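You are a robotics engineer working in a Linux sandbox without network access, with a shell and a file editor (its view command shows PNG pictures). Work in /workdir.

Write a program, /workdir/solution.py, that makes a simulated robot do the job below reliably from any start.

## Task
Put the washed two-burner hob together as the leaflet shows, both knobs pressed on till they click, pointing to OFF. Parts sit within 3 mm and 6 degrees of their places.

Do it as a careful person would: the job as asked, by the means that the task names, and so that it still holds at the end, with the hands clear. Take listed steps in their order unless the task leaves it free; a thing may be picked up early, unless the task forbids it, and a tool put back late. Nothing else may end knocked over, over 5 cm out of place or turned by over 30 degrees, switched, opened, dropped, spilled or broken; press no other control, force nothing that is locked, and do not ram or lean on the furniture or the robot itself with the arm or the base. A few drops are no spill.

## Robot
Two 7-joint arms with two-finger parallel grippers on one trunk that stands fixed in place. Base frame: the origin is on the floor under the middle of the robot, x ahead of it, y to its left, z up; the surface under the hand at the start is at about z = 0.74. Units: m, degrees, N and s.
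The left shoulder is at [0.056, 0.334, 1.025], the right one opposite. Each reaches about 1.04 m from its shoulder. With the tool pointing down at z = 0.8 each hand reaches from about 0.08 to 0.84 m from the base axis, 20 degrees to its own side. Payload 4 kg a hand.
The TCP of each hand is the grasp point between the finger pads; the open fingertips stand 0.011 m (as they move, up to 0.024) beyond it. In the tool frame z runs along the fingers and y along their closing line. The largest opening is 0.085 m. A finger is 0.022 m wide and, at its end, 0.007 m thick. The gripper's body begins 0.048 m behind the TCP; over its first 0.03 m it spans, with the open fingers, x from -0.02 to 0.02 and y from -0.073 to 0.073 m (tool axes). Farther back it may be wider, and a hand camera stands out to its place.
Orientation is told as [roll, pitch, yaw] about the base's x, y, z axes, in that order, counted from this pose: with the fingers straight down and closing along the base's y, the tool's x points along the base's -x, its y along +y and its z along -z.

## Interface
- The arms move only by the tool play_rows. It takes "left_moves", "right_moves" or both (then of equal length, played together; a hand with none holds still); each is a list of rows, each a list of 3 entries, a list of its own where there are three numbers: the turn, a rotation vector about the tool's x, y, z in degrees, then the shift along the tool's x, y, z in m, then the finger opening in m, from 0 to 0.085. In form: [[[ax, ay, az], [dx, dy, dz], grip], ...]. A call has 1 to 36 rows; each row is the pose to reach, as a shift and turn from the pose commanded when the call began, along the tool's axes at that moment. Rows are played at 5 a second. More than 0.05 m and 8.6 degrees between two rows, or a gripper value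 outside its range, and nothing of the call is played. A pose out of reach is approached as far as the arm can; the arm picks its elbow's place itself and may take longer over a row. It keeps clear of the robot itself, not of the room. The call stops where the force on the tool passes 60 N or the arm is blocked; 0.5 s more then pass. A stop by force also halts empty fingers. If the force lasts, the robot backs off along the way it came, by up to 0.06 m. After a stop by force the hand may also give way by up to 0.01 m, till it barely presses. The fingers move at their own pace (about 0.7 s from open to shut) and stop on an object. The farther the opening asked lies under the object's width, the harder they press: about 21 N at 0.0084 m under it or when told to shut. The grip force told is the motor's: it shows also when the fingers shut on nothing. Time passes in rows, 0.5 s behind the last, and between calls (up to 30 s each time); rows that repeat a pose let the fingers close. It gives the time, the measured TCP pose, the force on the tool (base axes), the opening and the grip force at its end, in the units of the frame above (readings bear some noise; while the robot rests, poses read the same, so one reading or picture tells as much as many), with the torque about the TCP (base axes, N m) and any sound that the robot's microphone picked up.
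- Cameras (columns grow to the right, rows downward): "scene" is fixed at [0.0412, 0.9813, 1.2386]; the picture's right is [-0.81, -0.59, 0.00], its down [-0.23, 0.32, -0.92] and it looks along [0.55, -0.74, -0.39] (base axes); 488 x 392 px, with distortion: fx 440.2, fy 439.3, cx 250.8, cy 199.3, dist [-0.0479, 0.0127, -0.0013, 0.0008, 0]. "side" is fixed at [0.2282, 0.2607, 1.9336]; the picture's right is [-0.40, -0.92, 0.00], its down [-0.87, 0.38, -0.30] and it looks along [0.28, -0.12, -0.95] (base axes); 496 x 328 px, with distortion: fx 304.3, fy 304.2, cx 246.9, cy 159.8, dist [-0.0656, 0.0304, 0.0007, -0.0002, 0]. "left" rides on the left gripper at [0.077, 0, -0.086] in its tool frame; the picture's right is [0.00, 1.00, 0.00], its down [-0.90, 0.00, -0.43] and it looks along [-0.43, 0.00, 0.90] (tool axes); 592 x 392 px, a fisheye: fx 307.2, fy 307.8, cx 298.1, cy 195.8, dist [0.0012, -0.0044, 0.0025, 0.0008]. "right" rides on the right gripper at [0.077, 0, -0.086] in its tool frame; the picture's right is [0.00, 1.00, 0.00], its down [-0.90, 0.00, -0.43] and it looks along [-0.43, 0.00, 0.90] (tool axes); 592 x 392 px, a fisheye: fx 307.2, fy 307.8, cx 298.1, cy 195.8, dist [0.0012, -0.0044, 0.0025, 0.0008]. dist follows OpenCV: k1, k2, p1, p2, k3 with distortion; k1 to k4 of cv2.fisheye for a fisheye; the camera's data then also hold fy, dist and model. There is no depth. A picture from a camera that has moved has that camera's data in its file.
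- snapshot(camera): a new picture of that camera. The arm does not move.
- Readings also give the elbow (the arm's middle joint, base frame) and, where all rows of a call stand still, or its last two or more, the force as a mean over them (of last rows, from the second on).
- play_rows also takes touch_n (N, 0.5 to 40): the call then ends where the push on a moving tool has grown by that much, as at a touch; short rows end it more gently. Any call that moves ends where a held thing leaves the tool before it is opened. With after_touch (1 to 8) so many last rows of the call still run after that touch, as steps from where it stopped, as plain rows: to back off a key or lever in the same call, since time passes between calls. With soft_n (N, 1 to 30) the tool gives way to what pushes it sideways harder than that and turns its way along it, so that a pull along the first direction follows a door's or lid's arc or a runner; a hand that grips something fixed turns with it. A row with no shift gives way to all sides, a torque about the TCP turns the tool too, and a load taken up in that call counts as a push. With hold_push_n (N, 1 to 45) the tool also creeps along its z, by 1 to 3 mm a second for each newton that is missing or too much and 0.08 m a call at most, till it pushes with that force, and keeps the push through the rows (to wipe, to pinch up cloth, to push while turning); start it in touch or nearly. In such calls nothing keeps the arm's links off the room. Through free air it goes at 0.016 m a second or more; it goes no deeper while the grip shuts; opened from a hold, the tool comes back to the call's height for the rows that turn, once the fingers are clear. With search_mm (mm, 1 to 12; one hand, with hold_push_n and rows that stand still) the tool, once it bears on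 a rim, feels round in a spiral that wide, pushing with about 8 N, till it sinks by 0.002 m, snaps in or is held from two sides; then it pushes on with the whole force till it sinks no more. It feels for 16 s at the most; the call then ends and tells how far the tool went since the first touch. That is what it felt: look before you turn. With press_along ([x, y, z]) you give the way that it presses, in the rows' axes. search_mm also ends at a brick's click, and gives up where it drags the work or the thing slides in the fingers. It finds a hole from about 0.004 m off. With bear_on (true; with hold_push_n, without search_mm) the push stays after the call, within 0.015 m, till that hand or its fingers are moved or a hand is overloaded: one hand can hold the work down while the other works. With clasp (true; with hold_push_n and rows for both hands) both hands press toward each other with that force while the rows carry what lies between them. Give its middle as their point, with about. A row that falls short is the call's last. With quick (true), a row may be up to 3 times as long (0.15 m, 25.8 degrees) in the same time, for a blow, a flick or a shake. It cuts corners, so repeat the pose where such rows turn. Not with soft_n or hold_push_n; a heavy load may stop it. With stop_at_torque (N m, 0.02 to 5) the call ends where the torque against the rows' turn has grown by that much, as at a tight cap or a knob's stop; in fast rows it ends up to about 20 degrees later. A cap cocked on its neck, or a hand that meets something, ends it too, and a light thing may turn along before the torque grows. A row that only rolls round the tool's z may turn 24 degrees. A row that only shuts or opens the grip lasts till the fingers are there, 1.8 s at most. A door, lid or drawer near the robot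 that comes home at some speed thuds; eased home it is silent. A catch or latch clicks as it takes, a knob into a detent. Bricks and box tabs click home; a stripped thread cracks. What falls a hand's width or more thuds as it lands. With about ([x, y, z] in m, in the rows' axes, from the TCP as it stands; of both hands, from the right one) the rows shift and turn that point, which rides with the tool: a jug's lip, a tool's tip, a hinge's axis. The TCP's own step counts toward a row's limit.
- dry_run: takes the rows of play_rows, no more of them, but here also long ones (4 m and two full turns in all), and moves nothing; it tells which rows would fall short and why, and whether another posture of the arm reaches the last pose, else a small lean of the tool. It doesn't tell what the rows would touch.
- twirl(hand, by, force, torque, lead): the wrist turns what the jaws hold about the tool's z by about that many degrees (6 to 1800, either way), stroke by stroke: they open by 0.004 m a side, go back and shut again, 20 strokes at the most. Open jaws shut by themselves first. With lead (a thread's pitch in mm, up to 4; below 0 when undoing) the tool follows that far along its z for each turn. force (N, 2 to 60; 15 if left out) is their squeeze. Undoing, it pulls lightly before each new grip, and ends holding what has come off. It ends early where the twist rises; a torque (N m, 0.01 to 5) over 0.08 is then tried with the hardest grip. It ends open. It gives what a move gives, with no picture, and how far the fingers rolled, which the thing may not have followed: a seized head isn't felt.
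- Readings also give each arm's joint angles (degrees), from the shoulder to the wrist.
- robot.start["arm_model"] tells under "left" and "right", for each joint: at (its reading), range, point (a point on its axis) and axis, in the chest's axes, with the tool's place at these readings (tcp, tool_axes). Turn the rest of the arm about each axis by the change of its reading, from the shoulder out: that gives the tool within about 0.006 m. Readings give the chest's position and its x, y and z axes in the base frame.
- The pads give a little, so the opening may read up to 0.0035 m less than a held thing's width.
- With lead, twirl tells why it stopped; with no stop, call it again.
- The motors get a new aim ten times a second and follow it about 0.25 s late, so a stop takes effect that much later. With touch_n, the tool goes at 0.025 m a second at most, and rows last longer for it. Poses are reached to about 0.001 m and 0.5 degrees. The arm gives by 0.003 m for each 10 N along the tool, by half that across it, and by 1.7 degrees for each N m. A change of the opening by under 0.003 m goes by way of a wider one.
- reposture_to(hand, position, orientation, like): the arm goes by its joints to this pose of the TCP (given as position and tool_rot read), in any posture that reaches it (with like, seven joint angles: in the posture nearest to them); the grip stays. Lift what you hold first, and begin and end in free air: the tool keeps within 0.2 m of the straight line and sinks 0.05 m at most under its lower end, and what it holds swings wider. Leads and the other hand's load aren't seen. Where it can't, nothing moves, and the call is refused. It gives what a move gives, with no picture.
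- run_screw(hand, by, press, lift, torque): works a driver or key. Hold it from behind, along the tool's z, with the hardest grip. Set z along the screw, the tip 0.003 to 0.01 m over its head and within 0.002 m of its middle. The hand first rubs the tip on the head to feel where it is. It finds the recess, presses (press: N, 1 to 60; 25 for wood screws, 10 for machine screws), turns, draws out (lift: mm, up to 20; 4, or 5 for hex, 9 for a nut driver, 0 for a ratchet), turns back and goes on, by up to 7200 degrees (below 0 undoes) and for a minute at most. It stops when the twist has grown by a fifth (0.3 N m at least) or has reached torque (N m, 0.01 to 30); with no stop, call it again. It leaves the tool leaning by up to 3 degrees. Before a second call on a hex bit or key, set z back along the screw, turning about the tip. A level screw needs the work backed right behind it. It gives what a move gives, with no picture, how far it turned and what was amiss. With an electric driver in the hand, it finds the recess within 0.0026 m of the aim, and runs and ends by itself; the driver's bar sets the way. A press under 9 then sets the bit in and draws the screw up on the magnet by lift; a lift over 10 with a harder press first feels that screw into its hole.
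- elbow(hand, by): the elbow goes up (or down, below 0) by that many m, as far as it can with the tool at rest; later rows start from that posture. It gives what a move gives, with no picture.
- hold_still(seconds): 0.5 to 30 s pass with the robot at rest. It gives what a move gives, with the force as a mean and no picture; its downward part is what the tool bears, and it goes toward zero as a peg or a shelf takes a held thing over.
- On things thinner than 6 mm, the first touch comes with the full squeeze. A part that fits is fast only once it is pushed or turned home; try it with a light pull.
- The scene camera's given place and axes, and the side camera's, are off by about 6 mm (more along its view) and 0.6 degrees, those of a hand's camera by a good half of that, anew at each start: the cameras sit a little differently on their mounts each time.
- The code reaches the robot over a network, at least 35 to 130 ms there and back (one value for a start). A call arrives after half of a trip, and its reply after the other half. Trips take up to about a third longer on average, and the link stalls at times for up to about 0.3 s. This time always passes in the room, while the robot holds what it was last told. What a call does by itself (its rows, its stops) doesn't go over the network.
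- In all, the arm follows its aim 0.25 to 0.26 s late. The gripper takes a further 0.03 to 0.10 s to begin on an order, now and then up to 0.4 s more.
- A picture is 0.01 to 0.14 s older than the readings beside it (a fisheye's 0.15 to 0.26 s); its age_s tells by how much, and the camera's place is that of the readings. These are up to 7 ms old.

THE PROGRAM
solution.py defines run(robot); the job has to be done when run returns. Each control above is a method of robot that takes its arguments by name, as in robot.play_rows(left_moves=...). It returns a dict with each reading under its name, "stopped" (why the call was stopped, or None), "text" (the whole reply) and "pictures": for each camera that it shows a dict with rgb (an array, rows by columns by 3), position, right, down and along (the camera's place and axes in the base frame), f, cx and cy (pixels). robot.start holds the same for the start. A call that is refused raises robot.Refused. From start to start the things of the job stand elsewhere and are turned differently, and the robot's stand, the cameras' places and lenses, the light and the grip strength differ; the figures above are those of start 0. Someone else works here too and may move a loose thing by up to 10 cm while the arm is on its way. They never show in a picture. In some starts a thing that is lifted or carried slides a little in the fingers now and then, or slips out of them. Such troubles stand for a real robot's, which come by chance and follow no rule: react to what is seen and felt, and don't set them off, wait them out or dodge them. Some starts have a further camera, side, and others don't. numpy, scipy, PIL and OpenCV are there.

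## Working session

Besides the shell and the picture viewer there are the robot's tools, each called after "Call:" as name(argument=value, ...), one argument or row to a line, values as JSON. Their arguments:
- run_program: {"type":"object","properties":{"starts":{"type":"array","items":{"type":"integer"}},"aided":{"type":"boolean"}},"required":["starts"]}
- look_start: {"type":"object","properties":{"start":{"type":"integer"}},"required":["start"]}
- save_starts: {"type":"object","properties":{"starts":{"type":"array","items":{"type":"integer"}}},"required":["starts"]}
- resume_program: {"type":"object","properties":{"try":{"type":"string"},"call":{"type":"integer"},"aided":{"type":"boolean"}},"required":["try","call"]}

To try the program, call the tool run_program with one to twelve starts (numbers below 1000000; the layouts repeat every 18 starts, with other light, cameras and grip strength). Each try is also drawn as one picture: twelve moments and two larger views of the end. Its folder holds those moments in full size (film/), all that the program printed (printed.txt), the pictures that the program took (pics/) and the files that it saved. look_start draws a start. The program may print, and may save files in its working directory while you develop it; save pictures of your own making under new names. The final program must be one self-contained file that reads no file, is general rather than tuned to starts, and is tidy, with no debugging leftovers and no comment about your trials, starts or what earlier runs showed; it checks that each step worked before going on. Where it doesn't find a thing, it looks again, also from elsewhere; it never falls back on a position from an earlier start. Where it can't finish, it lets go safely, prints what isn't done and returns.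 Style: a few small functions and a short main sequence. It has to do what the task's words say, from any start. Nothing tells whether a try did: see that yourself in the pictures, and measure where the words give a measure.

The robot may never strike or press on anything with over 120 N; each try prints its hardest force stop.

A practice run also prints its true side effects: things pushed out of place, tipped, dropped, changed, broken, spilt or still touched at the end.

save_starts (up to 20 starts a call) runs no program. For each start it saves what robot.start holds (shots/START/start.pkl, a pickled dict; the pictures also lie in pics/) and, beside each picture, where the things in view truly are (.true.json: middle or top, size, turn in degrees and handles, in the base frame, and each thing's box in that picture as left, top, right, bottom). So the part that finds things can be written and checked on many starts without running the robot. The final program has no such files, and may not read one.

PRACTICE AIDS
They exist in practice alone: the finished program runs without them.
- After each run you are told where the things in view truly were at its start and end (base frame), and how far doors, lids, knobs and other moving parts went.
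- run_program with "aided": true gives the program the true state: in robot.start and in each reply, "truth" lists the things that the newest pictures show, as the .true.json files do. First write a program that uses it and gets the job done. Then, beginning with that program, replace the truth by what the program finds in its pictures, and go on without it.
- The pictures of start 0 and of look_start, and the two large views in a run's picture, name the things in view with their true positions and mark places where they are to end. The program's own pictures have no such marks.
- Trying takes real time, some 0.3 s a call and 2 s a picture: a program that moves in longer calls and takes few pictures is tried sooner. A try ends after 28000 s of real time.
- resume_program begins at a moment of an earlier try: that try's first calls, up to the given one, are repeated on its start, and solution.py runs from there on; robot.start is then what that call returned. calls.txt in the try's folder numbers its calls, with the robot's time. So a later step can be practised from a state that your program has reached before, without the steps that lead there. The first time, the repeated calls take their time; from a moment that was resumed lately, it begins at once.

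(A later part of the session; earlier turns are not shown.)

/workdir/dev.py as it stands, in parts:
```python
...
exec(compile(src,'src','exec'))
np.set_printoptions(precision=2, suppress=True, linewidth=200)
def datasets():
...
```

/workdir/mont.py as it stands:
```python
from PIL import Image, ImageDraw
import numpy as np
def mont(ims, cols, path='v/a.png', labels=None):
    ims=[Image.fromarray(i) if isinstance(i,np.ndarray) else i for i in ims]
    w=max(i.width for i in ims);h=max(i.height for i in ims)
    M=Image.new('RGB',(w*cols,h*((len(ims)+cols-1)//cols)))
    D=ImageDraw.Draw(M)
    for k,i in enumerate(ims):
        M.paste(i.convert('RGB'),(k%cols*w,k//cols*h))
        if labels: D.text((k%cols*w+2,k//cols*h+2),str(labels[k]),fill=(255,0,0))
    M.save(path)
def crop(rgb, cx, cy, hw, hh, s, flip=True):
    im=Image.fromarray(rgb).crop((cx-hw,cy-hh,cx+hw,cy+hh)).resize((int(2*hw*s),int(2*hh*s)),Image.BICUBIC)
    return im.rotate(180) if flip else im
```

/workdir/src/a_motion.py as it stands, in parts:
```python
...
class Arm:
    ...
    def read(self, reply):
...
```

```bash
cd /workdir; cat runs/014_start0/printed.txt | cut -c1-210 | grep -v "above" | head -210
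```

```text
[58s #12] cal right [ 2.2  2.5  1.4 -0.2  0.1 -0.4] [690.7 121.7 806.8] 0.01 1 0.905
[87s #16] cal left [ 3.  -0.9  2.5 -0.3 -0.  -0.1] [692.8 121.6 804.2] -0.016 1 0.943
[87s #16] seen 12 [(0.85, 'rest'), (0.88, 'dish'), (0.88, 'rest')]
[87s #16] ===== left big cup
[116s #17] look left [0.48  0.56  0.738] [('big disc', 1.0, 153), ('big cup', 0.95, 1)]
[124s #18] near [-0.084 -0.346 -0.393] 0.967
[128s #18] down False [-0.122  0.001  0.157] lean 0.004 twist 256.867 cost 0.17
[129s #18] grip 59.7 [-0.2  0.2  0.9]
[136s #19] in hand [1.  1.7 0.4] [-0.168  0.27   0.001] 0.775 w 59.7
[139s #20] in hand [-0.52   0.072 -0.417] [ 0.024 -0.65   0.001] 0.744 w 59.7
[144s #20] seat False [ 0.325 -0.164  0.624] [-1.8 -0.9  4.2]
[150s #21] check [ 0.316 -0.107  0.188] [-0.356 -0.003  0.   ] 0.953 [([0.692, 0.258], [0.776, 0.813], -11.0, 0)]
[150s #21] ===== right small cup
[168s #22] look right [ 0.448 -0.109  0.738] [('dish', 0.9, 189), ('small disc', 1.0, 111), ('small cup', 0.96, 2), ('big crown', 0.91, 105)]
[177s #23] near [ 0.261  0.295 -0.222] 0.798
[180s #23] down False [0.844 0.573 0.572] lean 8.006 twist 15.475 cost 1.137
[181s #23] grip 48.0 [-0.9  0.3 -0.3]
[187s #24] in hand poor 0.611
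[187s #24] in hand [ 0.558 -0.322  0.068] [ 0.115  0.229 -0.049] 0.628 w 48.0
[192s #25] in hand poor 0.639
[192s #25] in hand [ 0.074 -0.029 -0.063] [ 0.17   0.131 -0.053] 0.65 w 48.0
[199s #25] seat False [0.564 0.039 0.263] [-1.2  0.1  4.5]
[205s #26] check [ 0.37  -0.145  0.647] [-0.367 -0.023  0.   ] 0.814 [([0.691, -0.013], [0.776, 0.813], -61.0, 0)]
[205s #26] ===== left dish
[216s #27] look left [0.674 0.561 0.738] [('dish', 0.8, 0)]
[225s #28] near [ 0.2  1.4 -1.6] 0.057
[225s #28] TROUBLE the dish is no longer where it was [0.607 0.579 0.787]
[236s #29] look left [ 0.584 -0.24   0.741] [('small disc', 0.99, 137), ('dish', 0.77, 2)]
[245s #30] near [-0.387  0.271  0.2  ] 0.778
[248s #30] down False [ 0.2 -0.4  2.4] lean 16.005 twist 156.865 cost 1.264
[249s #30] grip 16.0 [-0.5  0.7  4.5]
[254s #30] STOP stopped in row 12 (left hand): the held thing left the tool; the commanded pose is now the measured one
[254s #30] resync left [ 1.003 -0.313  0.982] [ 0.7  0.4 -6.8]
[254s #30] TROUBLE the left arm did not get to [0.653 0.199 0.89 ]: stopped in row 12 (left hand): the held thing left the tool; the commanded pose is now the measured one [0.633 0.131 0.891]
[264s #31] search [0.633 0.131 0.804] 20 ['small crown', 'small disc', 'big crown', 'big disc', 'rest', 'knob', 'rest', 'knob'] [([0.621, 0.637], [0.74, 0.753], 86.0, 0), ([0.601, 0.019], [0.805, 0.822], 142.0,
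[264s #31] astray None
[283s #32] search [0.633 0.131 0.804] 200 ['knob', 'small crown', 'small disc', 'big crown', 'big disc', 'rest', 'rest', 'knob'] [([0.621, 0.637], [0.74, 0.753], 86.0, 0), ([0.601, 0.019], [0.805, 0.822], 142.0
[283s #32] astray None
[304s #33] search [0.693 0.257 0.804] 20 ['knob', 'small crown', 'small disc', 'big crown', 'big disc', 'rest', 'rest', 'knob'] [([0.621, 0.637], [0.74, 0.753], 86.0, 0), ([0.601, 0.019], [0.805, 0.822], 142.0,
[304s #33] astray None
[325s #34] search [0.693 0.257 0.804] 200 ['knob', 'small crown', 'small disc', 'big crown', 'big disc', 'rest', 'rest', 'knob'] [([0.621, 0.637], [0.74, 0.753], 86.0, 0), ([0.601, 0.019], [0.805, 0.822], 142.0
[325s #34] astray None
[352s #35] search [ 0.693 -0.013  0.804] 20 ['knob', 'small crown', 'small disc', 'big crown', 'big disc', 'rest', 'rest', 'knob'] [([0.621, 0.637], [0.74, 0.753], 86.0, 0), ([0.601, 0.019], [0.805, 0.822], 142
[352s #35] astray (array([0.60005075, 0.01837441, 0.80919674]), np.float64(2.3676080345392547), np.float64(0.7765237020316027))
[377s #36] look left [0.6   0.018 0.809] [('knob', 0.96, 152), ('big crown', 0.93, 140), ('dish', 0.72, 2)]
[383s #37] look left [0.602 0.019 0.804] [('knob', 0.92, 153), ('dish', 0.75, 0)]
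[388s #38] look left [0.602 0.019 0.805] [('big crown', 0.95, 142), ('knob', 0.89, 153), ('dish', 0.74, 0)]
[394s #39] near [0.452 0.157 0.036] 0.719
[396s #39] down False [-0.307  0.233 -0.1  ] lean 1.245 twist 89.087 cost 4.191
[398s #39] grip 16.4 [-2.7  0.8  1.5]
[405s #40] in hand poor 0.202
[405s #40] in hand [-1.2 -0.9  2. ] [ 2.2 -0.9  0. ] 0.202 w 14.6
[405s #40] TROUBLE the dish is not seen in the fingers [0.625 0.275 0.888]
[428s #41] search [0.542 0.054 0.804] 20 ['big crown', 'knob', 'knob', 'small crown', 'small disc', 'big disc', 'rest', 'rest'] [([0.621, 0.637], [0.74, 0.753], 86.0, 0), ([0.6, 0.017], [0.805, 0.822], 138.0, 1
[428s #41] astray (array([0.60075251, 0.01583535, 0.80593477]), np.float64(1.4299126982507835), np.float64(0.7510460251046025))
[456s #42] look left [0.601 0.016 0.806] [('dish', 0.73, 0)]
[462s #43] near [0.032 0.125 0.058] 0.714
[465s #43] down False [ 0.137 -0.831 -0.388] lean 0.911 twist 41.568 cost 3.886
[466s #43] grip 15.3 [-3.8 -0.1  2.4]
[471s #44] in hand poor 0.535
[471s #44] in hand [ 0.9 -0.7  3.4] [-2.7  0.4  2. ] 0.731 w 14.9
[477s #45] in hand [-0.113 -0.035  0.315] [-0.395 -0.182  0.011] 0.731 w 14.9
[482s #45] seat False [0.4 0.6 9. ] [-0.6  0.4  1.4]
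[488s #46] check [ 1.8 -0.4 -0.2] [ 0.543 -0.891 -0.   ] 0.673 [([0.692, 0.257], [0.796, 0.809], 170.0, 0)]
[488s #46] ===== right dish
[498s #47] search [ 0.693 -0.013  0.804] 20 ['big crown', 'knob', 'knob', 'small crown', 'small disc', 'big disc', 'rest', 'rest'] [([0.621, 0.637], [0.74, 0.753], 86.0, 0), ([0.692, 0.257], [0.796, 0.809], 170
[498s #47] astray None
[519s #48] search [ 0.693 -0.013  0.804] 200 ['big crown', 'knob', 'knob', 'small crown', 'small disc', 'big disc', 'rest', 'rest'] [([0.621, 0.637], [0.74, 0.753], 86.0, 0), ([0.692, 0.257], [0.796, 0.809], 17
[519s #48] astray None
[540s #49] search [ 0.693 -0.013  0.804] 20 ['big crown', 'knob', 'knob', 'small crown', 'small disc', 'big disc', 'rest', 'rest'] [([0.621, 0.637], [0.74, 0.753], 86.0, 0), ([0.692, 0.257], [0.796, 0.809], 170
[540s #49] astray None
[562s #50] search [ 0.693 -0.013  0.804] 200 ['big crown', 'knob', 'knob', 'small crown', 'small disc', 'big disc', 'rest', 'rest'] [([0.621, 0.637], [0.74, 0.753], 86.0, 0), ([0.692, 0.257], [0.796, 0.809], 17
[562s #50] astray None
[584s #51] search [ 0.493 -0.028  0.738] 20 ['small disc', 'knob', 'knob', 'big crown', 'small crown', 'big disc', 'rest', 'rest'] [([0.621, 0.637], [0.74, 0.753], 86.0, 0), ([0.692, 0.257], [0.796, 0.809], 170
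[584s #51] astray None
[603s #52] search [ 0.493 -0.028  0.738] 200 ['knob', 'big crown', 'knob', 'small disc', 'small crown', 'big disc', 'rest', 'rest'] [([0.621, 0.637], [0.74, 0.753], 86.0, 0), ([0.692, 0.257], [0.796, 0.809], 17
[603s #52] astray None
[622s #53] search [ 0.793 -0.258  0.738] 20 ['rest', 'knob', 'big crown', 'knob', 'small disc', 'small crown', 'big disc', 'rest'] [([0.621, 0.637], [0.74, 0.753], 86.0, 0), ([0.692, 0.257], [0.796, 0.809], 170
[622s #53] astray None
[640s #54] search [ 0.793 -0.258  0.738] 200 ['rest', 'knob', 'big crown', 'knob', 'small disc', 'small crown', 'big disc', 'rest'] [([0.621, 0.637], [0.74, 0.753], 86.0, 0), ([0.692, 0.257], [0.796, 0.809], 17
[640s #54] astray None
[666s #55] search [0.693 0.257 0.804] 20 ['rest', 'knob', 'big crown', 'knob', 'small disc', 'small crown', 'big disc', 'rest'] [([0.621, 0.637], [0.74, 0.753], 86.0, 0), ([0.692, 0.257], [0.796, 0.809], 170.0,
[666s #55] astray None
[688s #56] search [0.693 0.257 0.804] 200 ['rest', 'knob', 'big crown', 'knob', 'small disc', 'small crown', 'big disc', 'rest'] [([0.621, 0.637], [0.74, 0.753], 86.0, 0), ([0.692, 0.257], [0.796, 0.809], 170.0
[688s #56] astray None
[716s #57] search [ 0.543 -0.258  0.738] 20 ['small disc', 'rest', 'knob', 'big crown', 'knob', 'small crown', 'big disc', 'rest'] [([0.621, 0.637], [0.74, 0.753], 86.0, 0), ([0.692, 0.257], [0.796, 0.809], 170
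[716s #57] astray None
[734s #58] search [ 0.543 -0.258  0.738] 200 ['small disc', 'rest', 'knob', 'big crown', 'knob', 'small crown', 'big disc', 'rest'] [([0.621, 0.637], [0.74, 0.753], 86.0, 0), ([0.692, 0.257], [0.796, 0.809], 17
[734s #58] astray None
[758s #59] search [0.493 0.272 0.738] 20 ['big disc', 'knob', 'knob', 'small crown', 'small disc', 'rest', 'big crown', 'rest'] [([0.621, 0.637], [0.74, 0.753], 86.0, 0), ([0.692, 0.257], [0.796, 0.809], 170.0,
[758s #59] astray None
[773s #60] search [0.493 0.272 0.738] 200 ['big disc', 'small crown', 'knob', 'knob', 'small disc', 'rest', 'big crown', 'rest'] [([0.621, 0.637], [0.74, 0.753], 86.0, 0), ([0.692, 0.257], [0.796, 0.809], 170.0
[773s #60] astray None
[789s #61] search [0.793 0.502 0.738] 20 ['rest', 'dish', 'big disc', 'small crown', 'knob', 'knob', 'small disc', 'rest', 'big crown'] [([0.621, 0.637], [0.74, 0.753], 86.0, 0), ([0.692, 0.257], [0.796, 0.809]
[796s #62] look left [0.623 0.636 0.738] [('dish', 0.79, 0)]
[804s #63] near [-0.322  0.094 -0.034] 0.81
[806s #63] down False [0.233 0.147 0.419] lean 0.016 twist 58.724 cost 0.735
[807s #63] grip 16.9 [ 0.3 -0.1  0.1]
[814s #64] in hand poor 0.261
[814s #64] in hand [ 0.11   0.333 -0.096] [ 0.335  0.988 -0.004] 0.261 w 15.2
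[814s #64] TROUBLE the dish is not seen in the fingers [0.643 0.036 0.888]
[833s #65] search [0.554 0.636 0.738] 20 ['dish', 'rest', 'big disc', 'small crown', 'knob', 'knob', 'small disc', 'rest', 'big crown'] [([0.594, 0.631], [0.74, 0.753], 81.0, 0), ([0.691, 0.26], [0.796, 0.809],
[839s #66] look left [0.596 0.63  0.738] [('dish', 0.86, 1)]
[847s #67] near [-0.37   0.28   0.162] 0.835
[849s #67] down False [ 0.373 -0.303  0.251] lean 0.036 twist 74.567 cost 0.703
[850s #67] grip 17.0 [-0.1  1.2  1.8]
[853s #67] STOP stopped in row 7 (left hand): the held thing left the tool; the commanded pose is now the measured one
[853s #67] resync left [ 0.748 -0.628  0.   ] [ 0.117 -0.42  -0.029]
[853s #67] TROUBLE the left arm did not get to [0.528 0.612 0.887]: stopped in row 7 (left hand): the held thing left the tool; the commanded pose is now the measured one [0.529 0.612 0.888]
[861s #68] search [0.529 0.612 0.738] 20 ['dish', 'rest', 'big disc', 'small crown', 'knob', 'knob', 'small disc', 'rest', 'big crown'] [([0.587, 0.629], [0.74, 0.753], 79.0, 0), ([0.691, 0.26], [0.796, 0.809],
[868s #69] look left [0.589 0.628 0.738] [('dish', 0.86, 1)]
[877s #70] near [-0.186  0.383  0.247] 0.815
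[880s #70] down False [0.423 0.    0.494] lean 0.026 twist 74.309 cost 0.703
[881s #70] grip 16.8 [-1.   0.4  1.4]
[883s #70] STOP stopped in row 6 (left hand): the held thing left the tool; the commanded pose is now the measured one
[883s #70] resync left [-0.117  0.784  0.   ] [ 0.    -0.026 -0.1  ]
[883s #70] TROUBLE the left arm did not get to [0.521 0.61  0.887]: stopped in row 6 (left hand): the held thing left the tool; the commanded pose is now the measured one [0.521 0.611 0.887]
[891s #71] search [0.521 0.611 0.738] 20 ['dish', 'rest', 'big disc', 'small crown', 'knob', 'knob', 'small disc', 'rest', 'big crown'] [([0.584, 0.63], [0.74, 0.753], 76.0, 0), ([0.691, 0.26], [0.796, 0.809], 
[900s #72] look left [0.587 0.629 0.738] [('dish', 0.88, 1)]
[908s #73] near [-0.434  0.195  0.07 ] 0.816
[911s #73] down False [-0.067  0.745  0.412] lean 0.034 twist 74.136 cost 0.702
[912s #73] grip 16.0 [ 0.6 -0.4  0.4]
[914s #73] STOP stopped in row 7 (left hand): the held thing left the tool; the commanded pose is now the measured one
[914s #73] resync left [ 0.666 -0.269  0.   ] [ 0.083  0.091 -0.037]
[914s #73] TROUBLE the left arm did not get to [0.519 0.611 0.887]: stopped in row 7 (left hand): the held thing left the tool; the commanded pose is now the measured one [0.519 0.611 0.886]
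[922s #74] search [0.519 0.611 0.738] 20 ['dish', 'rest', 'big disc', 'small crown', 'knob', 'knob', 'small disc', 'rest', 'big crown'] [([0.576, 0.627], [0.74, 0.753], 72.0, 0), ([0.691, 0.26], [0.796, 0.809],
[930s #75] look left [0.578 0.626 0.738] [('dish', 0.88, 0)]
[939s #76] near [-0.463  0.172 -0.094] 0.819
[942s #76] down False [-0.194  0.007  0.446] lean 0.016 twist 73.994 cost 0.702
[943s #76] grip 14.6 [0.3 0.5 0.8]
[949s #77] in hand [-1.1 -0.5  2.2] [-2.2 -0.4  0. ] 0.73 w 14.6
[952s #78] in hand [0.425 0.179 0.187] [-0.293 -0.055  0.001] 0.687 w 14.6
[956s #78] seat False [ 0.6 -0.7  9.7] [-0.1  0.1  0.4]
[962s #79] check [ 1.5 -0.9  0.4] [ 0.608 -0.528 -0.   ] 0.725 [([0.692, -0.013], [0.796, 0.809], 11.0, 0)]
[962s #79] ===== left big crown
[965s #80] look left [ 0.461 -0.005  0.741] [('knob', 0.96, 95), ('big crown', 0.88, 1)]
[974s #81] near [ 0.051 -0.171 -0.767] 0.838
[976s #81] down False [0.828 0.245 0.139] lean 0.01 twist 69.904 cost 0.166
[978s #81] grip 59.5 [ 0.6 -0.3 -0.3]
[984s #82] in hand [ 1.2 -1.5 -0.5] [-0.059  0.556 -0.001] 0.846 w 59.5
[986s #83] in hand [-0.101  0.086 -0.284] [-0.186  0.198  0.002] 0.795 w 59.5
[991s #83] seat False [0.644 0.161 0.803] [-1.4  0.6  4.5]
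[996s #84] check [ 0.197 -0.545  1.308] [ 0.892 -0.532  0.   ] 0.695 [([0.692, 0.258], [0.807, 0.824], -65.0, 0)]
[996s #84] ===== right small crown
[1001s #85] look left [0.478 0.31  0.738] [('big disc', 1.0, 98), ('small crown', 0.89, 1)]
[1010s #86] near [0.031 0.049 0.377] 0.819
[1013s #86] down False [-0.25   0.346  0.51 ] lean 15.988 twist 33.65 cost 1.713
[1014s #86] grip 48.1 [ 0.2 -0.2 -0.3]
[1020s #87] in hand [-0.377 -0.829 -1.048] [ 0.192  0.518 -0.057] 0.857 w 48.1
[1022s #88] in hand [-0.169  0.151 -0.154] [-0.113 -0.066  0.034] 0.857 w 48.1
[1028s #88] seat False [0.699 0.148 0.92 ] [-0.3 -0.7  3.3]
[1034s #89] check [0.714 0.182 0.539] [-0.081  0.66  -0.   ] 0.757 [([0.692, -0.013], [0.807, 0.824], -27.0, 0)]
[1034s #89] ===== left big disc
[1038s #90] look left [0.461 0.407 0.739] [('big disc', 1.0, 0)]
[1046s #91] near [ 0.242  0.167 -0.036] 0.978
[1048s #91] down False [-0.653  0.537 -0.092] lean 0.002 twist 19.761 cost 0.162
[1050s #91] grip 60.2 [-0.4  0.4  0.6]
[1055s #92] in hand [-0.419 -1.039  0.454] [ 0.084 -0.742  0.002] 0.956 w 60.2
[1057s #93] in hand [-0.155  0.145 -0.151] [-0.213  0.185 -0.002] 0.956 w 60.2
[1062s #93] seat False [ 0.65  -0.609  0.108] [-0.4 -0.7  4.9]
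[1068s #94] check [ 0.87  -0.808 -0.064] [-0.048 -0.471 -0.   ] 0.922 [([0.692, 0.257], [0.819, 0.833], -132.0, 0)]
[1068s #94] ===== right small disc
[1079s #95] look right [ 0.448 -0.22   0.741] [('small disc', 0.94, 1)]
[1088s #96] near [0.097 0.318 0.426] 1.0
[1090s #96] down False [ 0.249 -0.453 -0.354] lean 8.004 twist 16.625 cost 0.989
[1092s #96] grip 47.7 [ 0.1  0.2 -0.8]
[1098s #97] in hand [-0.193 -0.356  0.172] [ 0.322 -1.019 -0.042] 0.981 w 47.7
[1101s #98] in hand [ 0.126 -0.102 -0.064] [ 0.031  0.206 -0.003] 0.925 w 47.7
[1106s #98] seat False [0.509 0.596 0.435] [-1.4  0.7  3.5]
[1112s #99] check [0.895 0.425 0.338] [-0.209 -0.812  0.   ] 0.958 [([0.691, -0.012], [0.819, 0.833], 94.0, 0)]
[1112s #99] ===== left rest
[1126s #100] look left [0.896 0.49  0.737] [('rest', 0.84, 0)]
[1134s #101] near [-0.24  -0.197  0.395] 0.846
[1137s #101] down False [ 0.168 -0.248 -0.972] lean 23.998 twist 205.613 cost 4.074
[1139s #101] grip 4.8 [-1.   1.1  2.1]
[1147s #102] in hand poor 0.324
[1147s #102] in hand [-0.3  1.4  2.1] [0.811 0.059 0.332] 0.324 w 4.8
[1147s #102] TROUBLE the rest is not seen in the fingers [0.649 0.211 0.91 ]
[1154s #102] resync left [-0.4 -1.8  0. ] [ 0.146 -0.024 -0.115]
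[1175s #103] look right [ 0.792 -0.312  0.74 ] [('rest', 0.84, 0)]
[1183s #104] near [-0.732 -0.446  0.272] 0.84
[1186s #104] down False [-0.356 -0.364 -0.4  ] lean 24.031 twist 181.08 cost 4.063
[1187s #104] grip 4.7 [ 0.2  0.  -0.7]
[1192s #104] resync right [ 6.  -5.3 16.2] [-0.6 -1.9 -1.4]
[1192s #104] TROUBLE the right arm did not get to [0.645 0.211 0.913]: out of reach [0.651 0.206 0.929]
[1196s #104] resync right [  6.4   7.6 -23.6] [0.6 1.9 1.6]
Stopped: the right arm did not get to [ 0.727 -0.313  0.929]: out of reach. Not done: left rest, right rest, left knob, right knob
```

View /workdir/runs/014_start0/film.png

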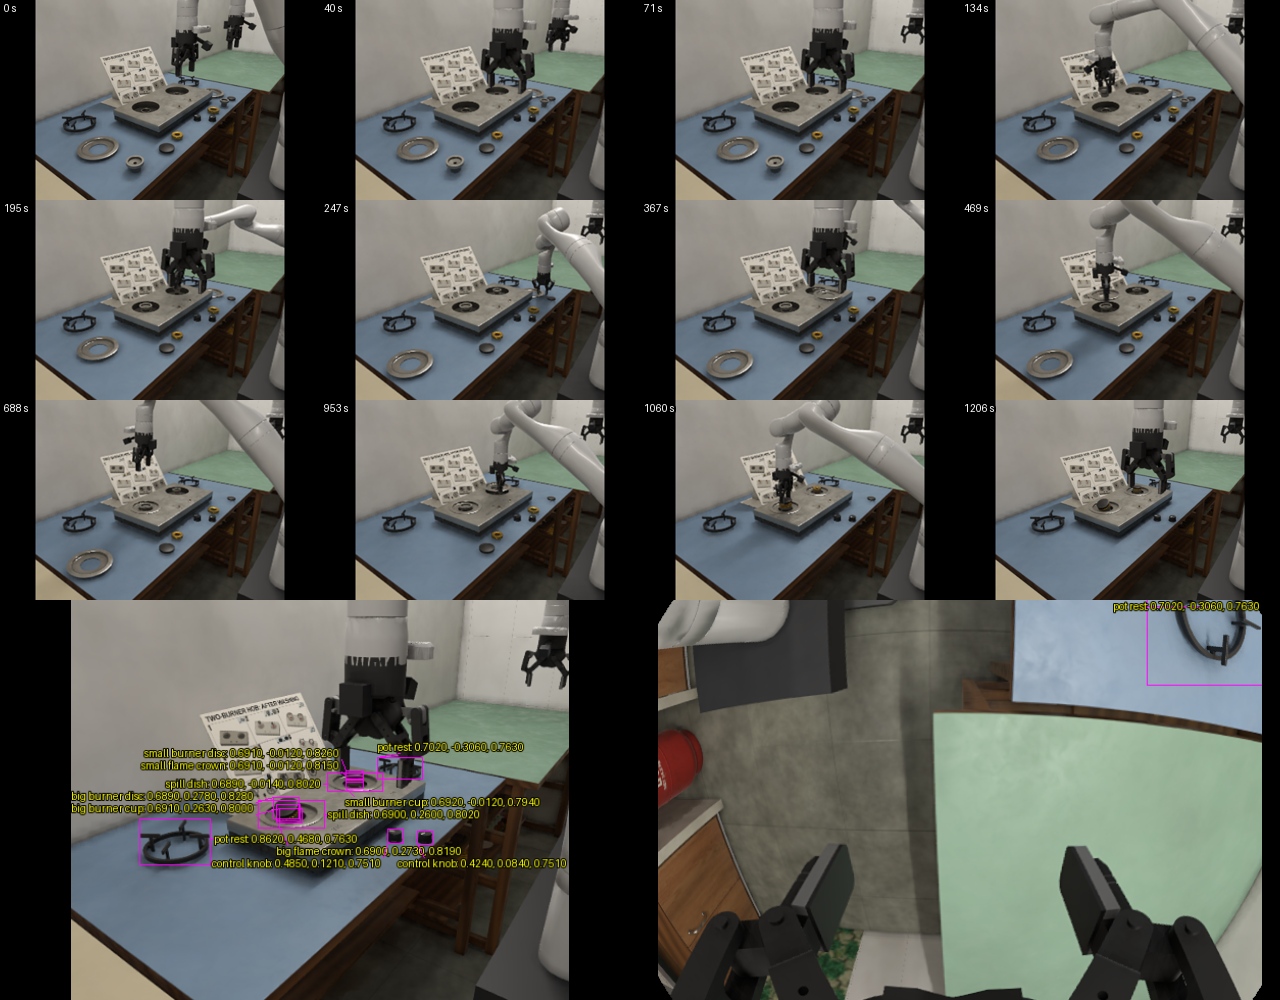

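```bash
cd /workdir && cat > raw.py <<'EOF'
exec(open('dev.py').read())
L=pickle.load(open(sys.argv[1]+'/log.pkl','rb'))
ims=[];labs=[]
for i in sys.argv[2:]:
    s=L[int(i)-1]
    ims.append((255*(s['rgb']/255)**0.8).astype(np.uint8)); labs.append(f"{i} {s['tag']}")
    fam=s['tag'].split()[-1] if s['tag'] else 'zzz'
    print(i,s['tcp'],[(t['centre'],t['foot_top_z'],t['yaw'],t['tilt']) for t in s['truth'] or [] if fam in t['name']])
mont(ims,min(2,len(ims)),labels=labs)
EOF
sed -i 's/precision=2/precision=3/' dev.py; python raw.py runs/014_start0 40 44 64 102; grep -n "finger_force" -r runs/014_start0/calls.txt | head -3; sed -n 1,5p runs/014_start0/calls.txt; grep -E "in hand|grip|=====|TROUB|check|near" runs/014_start2/printed.txt | cut -c1-170 | head -90
```

```text
40 [0.625 0.275 0.888] [([0.621, 0.637, 0.746], [0.74, 0.753], 86.0, 0), ([0.684, 0.258, 0.838], [0.795, 0.88], 155.0, 26)]
44 [0.643 0.305 0.889] [([0.621, 0.637, 0.746], [0.74, 0.753], 86.0, 0), ([0.691, 0.256, 0.865], [0.854, 0.876], 168.0, 2)]
64 [0.643 0.036 0.888] [([0.685, -0.007, 0.838], [0.795, 0.881], 40.0, 28), ([0.692, 0.257, 0.802], [0.796, 0.809], 170.0, 0)]
102 [0.649 0.211 0.91 ] [([0.687, 0.25, 0.859], [0.79, 0.928], 176.0, 28), ([0.792, -0.311, 0.763], [0.74, 0.786], 46.0, 0)]
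1 0.8 s play_rows
2 3.2 s reposture_to
3 4.0 s play_rows
4 8.2 s reposture_to
5 10.8 s play_rows
[93s #16] ===== left big cup
[132s #18] near [-0.346 -0.345  0.138] 0.762
[137s #18] grip 60.1 [-0.9  0.4  0.1]
[143s #19] in hand [ 0.428 -0.234 -1.052] [0.216 0.483 0.   ] 0.786 w 60.1
[146s #20] in hand [ 0.173 -0.135  0.398] [0.024 0.238 0.001] 0.786 w 60.1
[157s #21] check [-0.435  0.542 -0.383] [0.294 0.382 0.   ] 0.803 [([0.641, 0.208], [0.776, 0.813], -90.0, 0)]
[157s #21] ===== right small cup
[181s #23] near [ 0.709 -0.622  0.653] 0.14
[181s #23] TROUBLE the small cup is no longer where it was [ 0.37  -0.169  0.813]
[207s #26] near [-0.198 -0.861 -0.479] 0.918
[212s #26] grip 48.0 [0.2 0.4 0. ]
[218s #27] in hand [0.926 0.735 0.11 ] [0.133 0.493 0.001] 0.771 w 48.0
[221s #28] in hand [-0.448 -0.298  0.312] [ 0.271 -0.15  -0.001] 0.8 w 48.0
[233s #29] check [-0.25   0.079  0.538] [-0.362 -0.179 -0.   ] 0.947 [([0.641, -0.062], [0.776, 0.813], 18.0, 0)]
[233s #29] ===== left dish
[256s #31] near [-0.283  0.134  0.205] 0.699
[260s #31] grip 16.6 [-1.   0.2  2.7]
[268s #32] in hand poor 0.436
[268s #32] in hand [-3.5 -2.1  3.7] [ 3.7  1.2 -4.2] 0.785 w 16.6
[273s #33] in hand [0.006 0.352 0.423] [ 0.135 -0.048 -0.005] 0.729 w 16.6
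[284s #34] check [-1.5  2.1  1.2] [ 0.342 -0.121 -0.   ] 0.761 [([0.64, 0.209], [0.796, 0.809], 35.0, 0)]
[288s #35] check [-1.2  1.7  1.7] [-0.091  0.316 -0.   ] 0.623 [([0.64, 0.209], [0.796, 0.809], 35.0, 0)]
[288s #35] ===== right dish
[309s #37] near [-0.299  0.082  0.97 ] 0.781
[313s #37] grip 15.7 [0.6 0.3 0.2]
[318s #38] in hand [-3.3 -1.2 -0.1] [ 0.769 -0.252 -0.001] 0.677 w 15.1
[320s #39] in hand [0.248 0.317 0.121] [0.105 0.139 0.003] 0.708 w 15.1
[331s #40] check [-0.829 -0.543  0.213] [ 0.563 -0.805 -0.   ] 0.688 [([0.64, -0.063], [0.796, 0.809], -63.0, 0)]
[331s #40] ===== left big crown
[354s #42] near [-0.012  0.342  0.522] 0.859
[359s #42] grip 59.6 [ 0.5 -0.7 -0.2]
[366s #43] in hand [ 0.348 -0.418 -0.959] [-0.15   0.35  -0.001] 0.845 w 59.6
[369s #44] in hand [ 0.038  0.046 -0.153] [ 0.041  0.336 -0.002] 0.791 w 59.6
[380s #45] check [0.91  0.664 0.015] [ 0.154 -0.239 -0.   ] 0.845 [([0.642, 0.208], [0.807, 0.824], -52.0, 0)]
[380s #45] ===== right small crown
[402s #47] near [ 0.107  0.176 -0.489] 0.741
[407s #47] grip 47.7 [-0.4 -0.8  0. ]
[413s #48] in hand [ 0.322 -0.12  -0.186] [-0.167  0.89   0.002] 0.889 w 47.7
[416s #49] in hand [ 0.565 -0.198 -0.505] [ 0.153  0.431 -0.003] 0.747 w 47.7
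[427s #50] check [ 0.954 -0.159  0.354] [-0.094  0.609  0.   ] 0.732 [([0.642, -0.062], [0.807, 0.824], -123.0, 0)]
[427s #50] ===== left big disc
[447s #52] near [-0.1   -0.288 -0.03 ] 0.967
[452s #52] grip 59.3 [-0.5  0.2 -0.2]
[457s #53] in hand [-0.715 -0.581  0.13 ] [-0.008 -0.655  0.002] 0.985 w 59.3
[460s #54] in hand [-0.038 -0.125  0.437] [-0.01  -0.202  0.001] 0.94 w 59.3
[470s #55] check [ 0.386 -0.409  0.425] [ 0.168 -0.159  0.   ] 0.9 [([0.642, 0.207], [0.819, 0.833], -89.0, 0)]
[470s #55] ===== right small disc
[489s #57] near [0.004 0.069 0.074] 1.0
[494s #57] grip 47.7 [-0.1  0.   0.5]
[500s #58] in hand [-0.449 -0.345  0.437] [-0.174 -0.909 -0.003] 0.944 w 47.7
[502s #59] in hand [ 0.323  0.24  -0.632] [-0.581 -0.928 -0.009] 0.83 w 47.7
[513s #60] check [ 0.581 -0.224 -0.32 ] [-0.066 -0.73  -0.   ] 0.917 [([0.641, -0.062], [0.819, 0.833], -115.0, 0)]
[513s #60] ===== left rest
[536s #62] near [-0.036 -0.136  0.465] 0.892
[541s #62] grip 4.8 [0.1 0.9 0.2]
[547s #63] in hand [-2.   0.7  2.3] [ 0.  -2.9 -0.4] 0.95 w 4.8
[550s #64] in hand [-0.46   0.089 -0.031] [ 0.057 -0.368  0.107] 0.946 w 4.8
[562s #65] check [ 1.351  1.296 -0.025] [ 0.268  0.087 -0.114] 0.796 [([0.642, 0.209], [0.801, 0.847], -90.0, 0)]
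[562s #65] ===== right rest
[591s #67] near [ 0.291 -0.231  0.324] 0.908
[595s #67] grip 5.1 [-0.5  0.   0.8]
[600s #68] in hand [-2.9 -0.7  2.7] [-3.6 -3.6 -0.5] 0.822 w 5.1
[603s #69] in hand [-0.71  -0.114  0.683] [ 0.183 -0.926  0.174] 0.792 w 5.1
[633s #70] check [-0.2 -3.  -0.7] [-0.2  2.9 -1. ] 0.771 [([0.64, -0.065], [0.801, 0.847], 91.0, 0)]
[639s #71] check [-0.6 -2.8 -0.6] [-0.8  1.9 -0.3] 0.575 [([0.64, -0.065], [0.801, 0.847], 91.0, 0)]
[648s #72] check [-0.9 -2.6 -0.6] [-1.7  1.  -0.2] 0.614 [([0.64, -0.065], [0.801, 0.847], 91.0, 0)]
[662s #74] near [ 0.082 -0.416 -0.085] 0.775
[666s #74] grip 5.0 [-0.6  2.4 -0.1]
[669s #75] in hand [-1.   0.9  2.2] [ 0.5 -2.8  0.1] 0.91 w 4.7
[672s #76] in hand [-1.2 -0.2  1.7] [ 0.  -1.6  0. ] 0.907 w 4.7
[684s #77] check [ 1.5 -0.6 -0.6] [ 0.092  0.207 -0.986] 0.8 [([0.643, -0.063], [0.801, 0.847], 89.0, 0)]
[684s #77] ===== left knob
[706s #79] near [-1.5 -0.5 -2.5] 0.626
[711s #79] grip 32.4 [0.7 0.7 1.1]
[718s #80] in hand [-1.6 -0.9  0.9] [-0.181  0.944  0.676] 0.947 w 32.4
[720s #81] in hand [ 0.225  0.063 -0.254] [0.195 0.057 0.409] 0.947 w 32.4
[734s #82] check [-0.181  0.147 -1.053] [-0.94   0.238 -0.511] 0.956 [([0.507, 0.123], [0.808, 0.83], -92.0, 0)]
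[734s #82] ===== right knob
[747s #84] near [-0.064  0.39  -0.603] 0.934
[751s #84] grip 32.7 [-0.2  0.3  0.5]
[760s #85] in hand [2.9 0.5 1.1] [ 0.4  1.4 -1.8] 0.846 w 32.7
[762s #86] in hand [-0.125  0.022 -0.133] [-0.229  0.166 -0.378] 0.848 w 32.7
[773s #87] check [-0.344 -0.241 -1.26 ] [ 0.712 -1.071 -0.75 ] 0.856 [([0.507, 0.023], [0.808, 0.83], -90.0, 0)]
```

View /workdir/v/a.png

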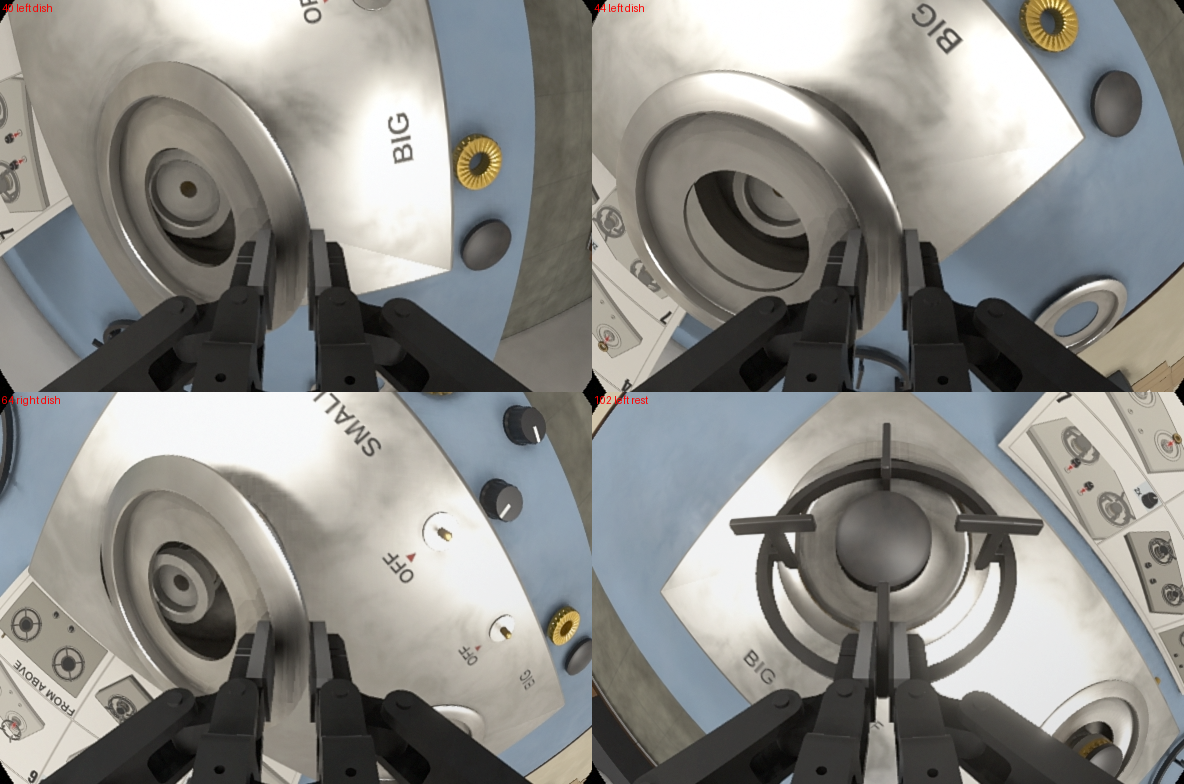

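```bash
cd /workdir && cat runs/013_start11/printed.txt | cut -c1-170 | grep -E "===|droop|closed" | head -40; python - <<'EOF'
exec(open('/workdir/dev.py').read())
L=pickle.load(open('runs/014_start0/log.pkl','rb')); L2=pickle.load(open('runs/014_start2/log.pkl','rb'))
ims=[]
for s,box in ((L[100],(130,60,470,330)),(L[103],(130,60,470,330)),(L2[66],(130,60,470,330)),(L2[70],(130,60,470,330))):
    im=(255*(s['rgb']/255)**0.55).astype(np.uint8)[box[1]:box[3],box[0]:box[2]]
    ims.append(cv2.resize(im,None,fx=2,fy=2,interpolation=cv2.INTER_CUBIC))
mont(ims,2)
EOF
```

```text
[112s #17] === tip 8 alpha 0 grip 0 toolz.out 0.0 False [ 0.179 -1.052  1.126]
[113s #17] closed 15.7 [0.6 0.7 2.1]
[115s #18] droop 14.8 side -1.8 share 0.30 w 0.0 F 35.9 f [ 0.8 -1.  -0.6]
[125s #19] droop 15.2 side -2.1 share 0.32 w 0.0 F 36.4 f [ 0.  -0.6 -0.5]
[138s #20] === tip 4.5 alpha 0 grip 0 toolz.out 0.0 False [ 0.051 -1.309  0.326]
[139s #20] closed 16.8 [-0.4 -0.2  0.5]
[141s #21] droop 4.8 side -5.7 share 0.47 w 16.8 F 44.5 f [0.  0.2 0.9]
[151s #22] droop 5.0 side 0.4 share 0.60 w 16.8 F 44.6 f [ 0.1 -0.3  0.1]
[164s #23] === tip 10 alpha 0 grip 0 toolz.out 0.0 False [0.842 0.5   0.926]
[165s #23] closed 16.4 [-1.3  0.2  0.1]
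[167s #24] droop 11.0 side -2.5 share 0.33 w 0.0 F 36.1 f [-0.2  0.2  0.9]
[177s #25] droop 16.6 side -1.8 share 0.31 w 0.0 F 36.6 f [ 0.3 -0.3 -0.2]
[190s #26] === tip 6 alpha 15 grip 0 toolz.out 0.259 False [0.088 0.799 0.08 ]
[191s #26] closed 16.2 [-0.2 -0.6  0.3]
[194s #27] droop 7.6 side -0.8 share 0.68 w 15.3 F 44.9 f [-0.2  0.8 -0.1]
[203s #28] droop 7.4 side -0.7 share 0.72 w 15.3 F 45.0 f [-0.7  0.7 -1. ]
[218s #29] === tip 6 alpha 25 grip 0 toolz.out 0.423 True [1.4 1.  1.6]
[219s #29] closed 0.0 [ 1.5 -0.4  4.6]
[221s #30] droop 5.7 side 0.5 share 0.52 w 0.0 F 36.2 f [-0.3 -0.4 -0.7]
[231s #31] droop 8.3 side 1.1 share 0.50 w 0.0 F 36.1 f [ 1.2  0.4 -0.2]
[245s #32] === tip 4.5 alpha 30 grip 0 toolz.out 0.5 False [1.8 0.5 2.5]
[246s #32] closed 0.0 [ 2.4 -1.4  7.2]
[249s #33] droop 8.1 side 3.2 share 0.50 w 0.0 F 35.7 f [ 0.2  0.5 -0.2]
[258s #34] droop 10.5 side 3.0 share 0.45 w 0.0 F 36.6 f [ 0.4 -0.2 -0.8]
[272s #35] === tip 8 alpha 12 grip 0 toolz.out 0.208 False [ 0.168  0.702 -0.609]
[274s #35] closed 15.8 [-0.3 -1.1  0.2]
[276s #36] droop 1.6 side 0.2 share 0.61 w 15.2 F 45.1 f [ 0.6 -0.3 -0.9]
[285s #37] droop 2.0 side 0.1 share 0.61 w 15.1 F 44.8 f [ 0.9 -0.5 -0.6]
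[299s #38] === tip 8 alpha 0 grip 0.012 toolz.out 0.0 False [-0.431 -0.477  0.426]
[300s #38] closed 15.2 [-0.8  0.2  1.1]
[303s #39] droop 19.8 side -2.2 share 0.36 w 11.8 F 0.2 f [0.4 0.3 0.6]
[312s #40] droop 21.5 side -0.5 share 0.35 w 11.8 F 0.1 f [-0.2  0.2  0.1]
[326s #41] === tip 6 alpha -10 grip 0 toolz.out -0.174 False [-0.504  0.66   0.282]
[328s #41] closed 14.5 [-0.5  0.  -0.5]
[330s #42] droop 18.0 side 0.6 share 0.73 w 13.6 F 44.9 f [0.8 1.5 0. ]
[339s #43] droop 18.7 side 2.4 share 0.73 w 13.6 F 44.9 f [-1.4  1.6 -0.3]
```

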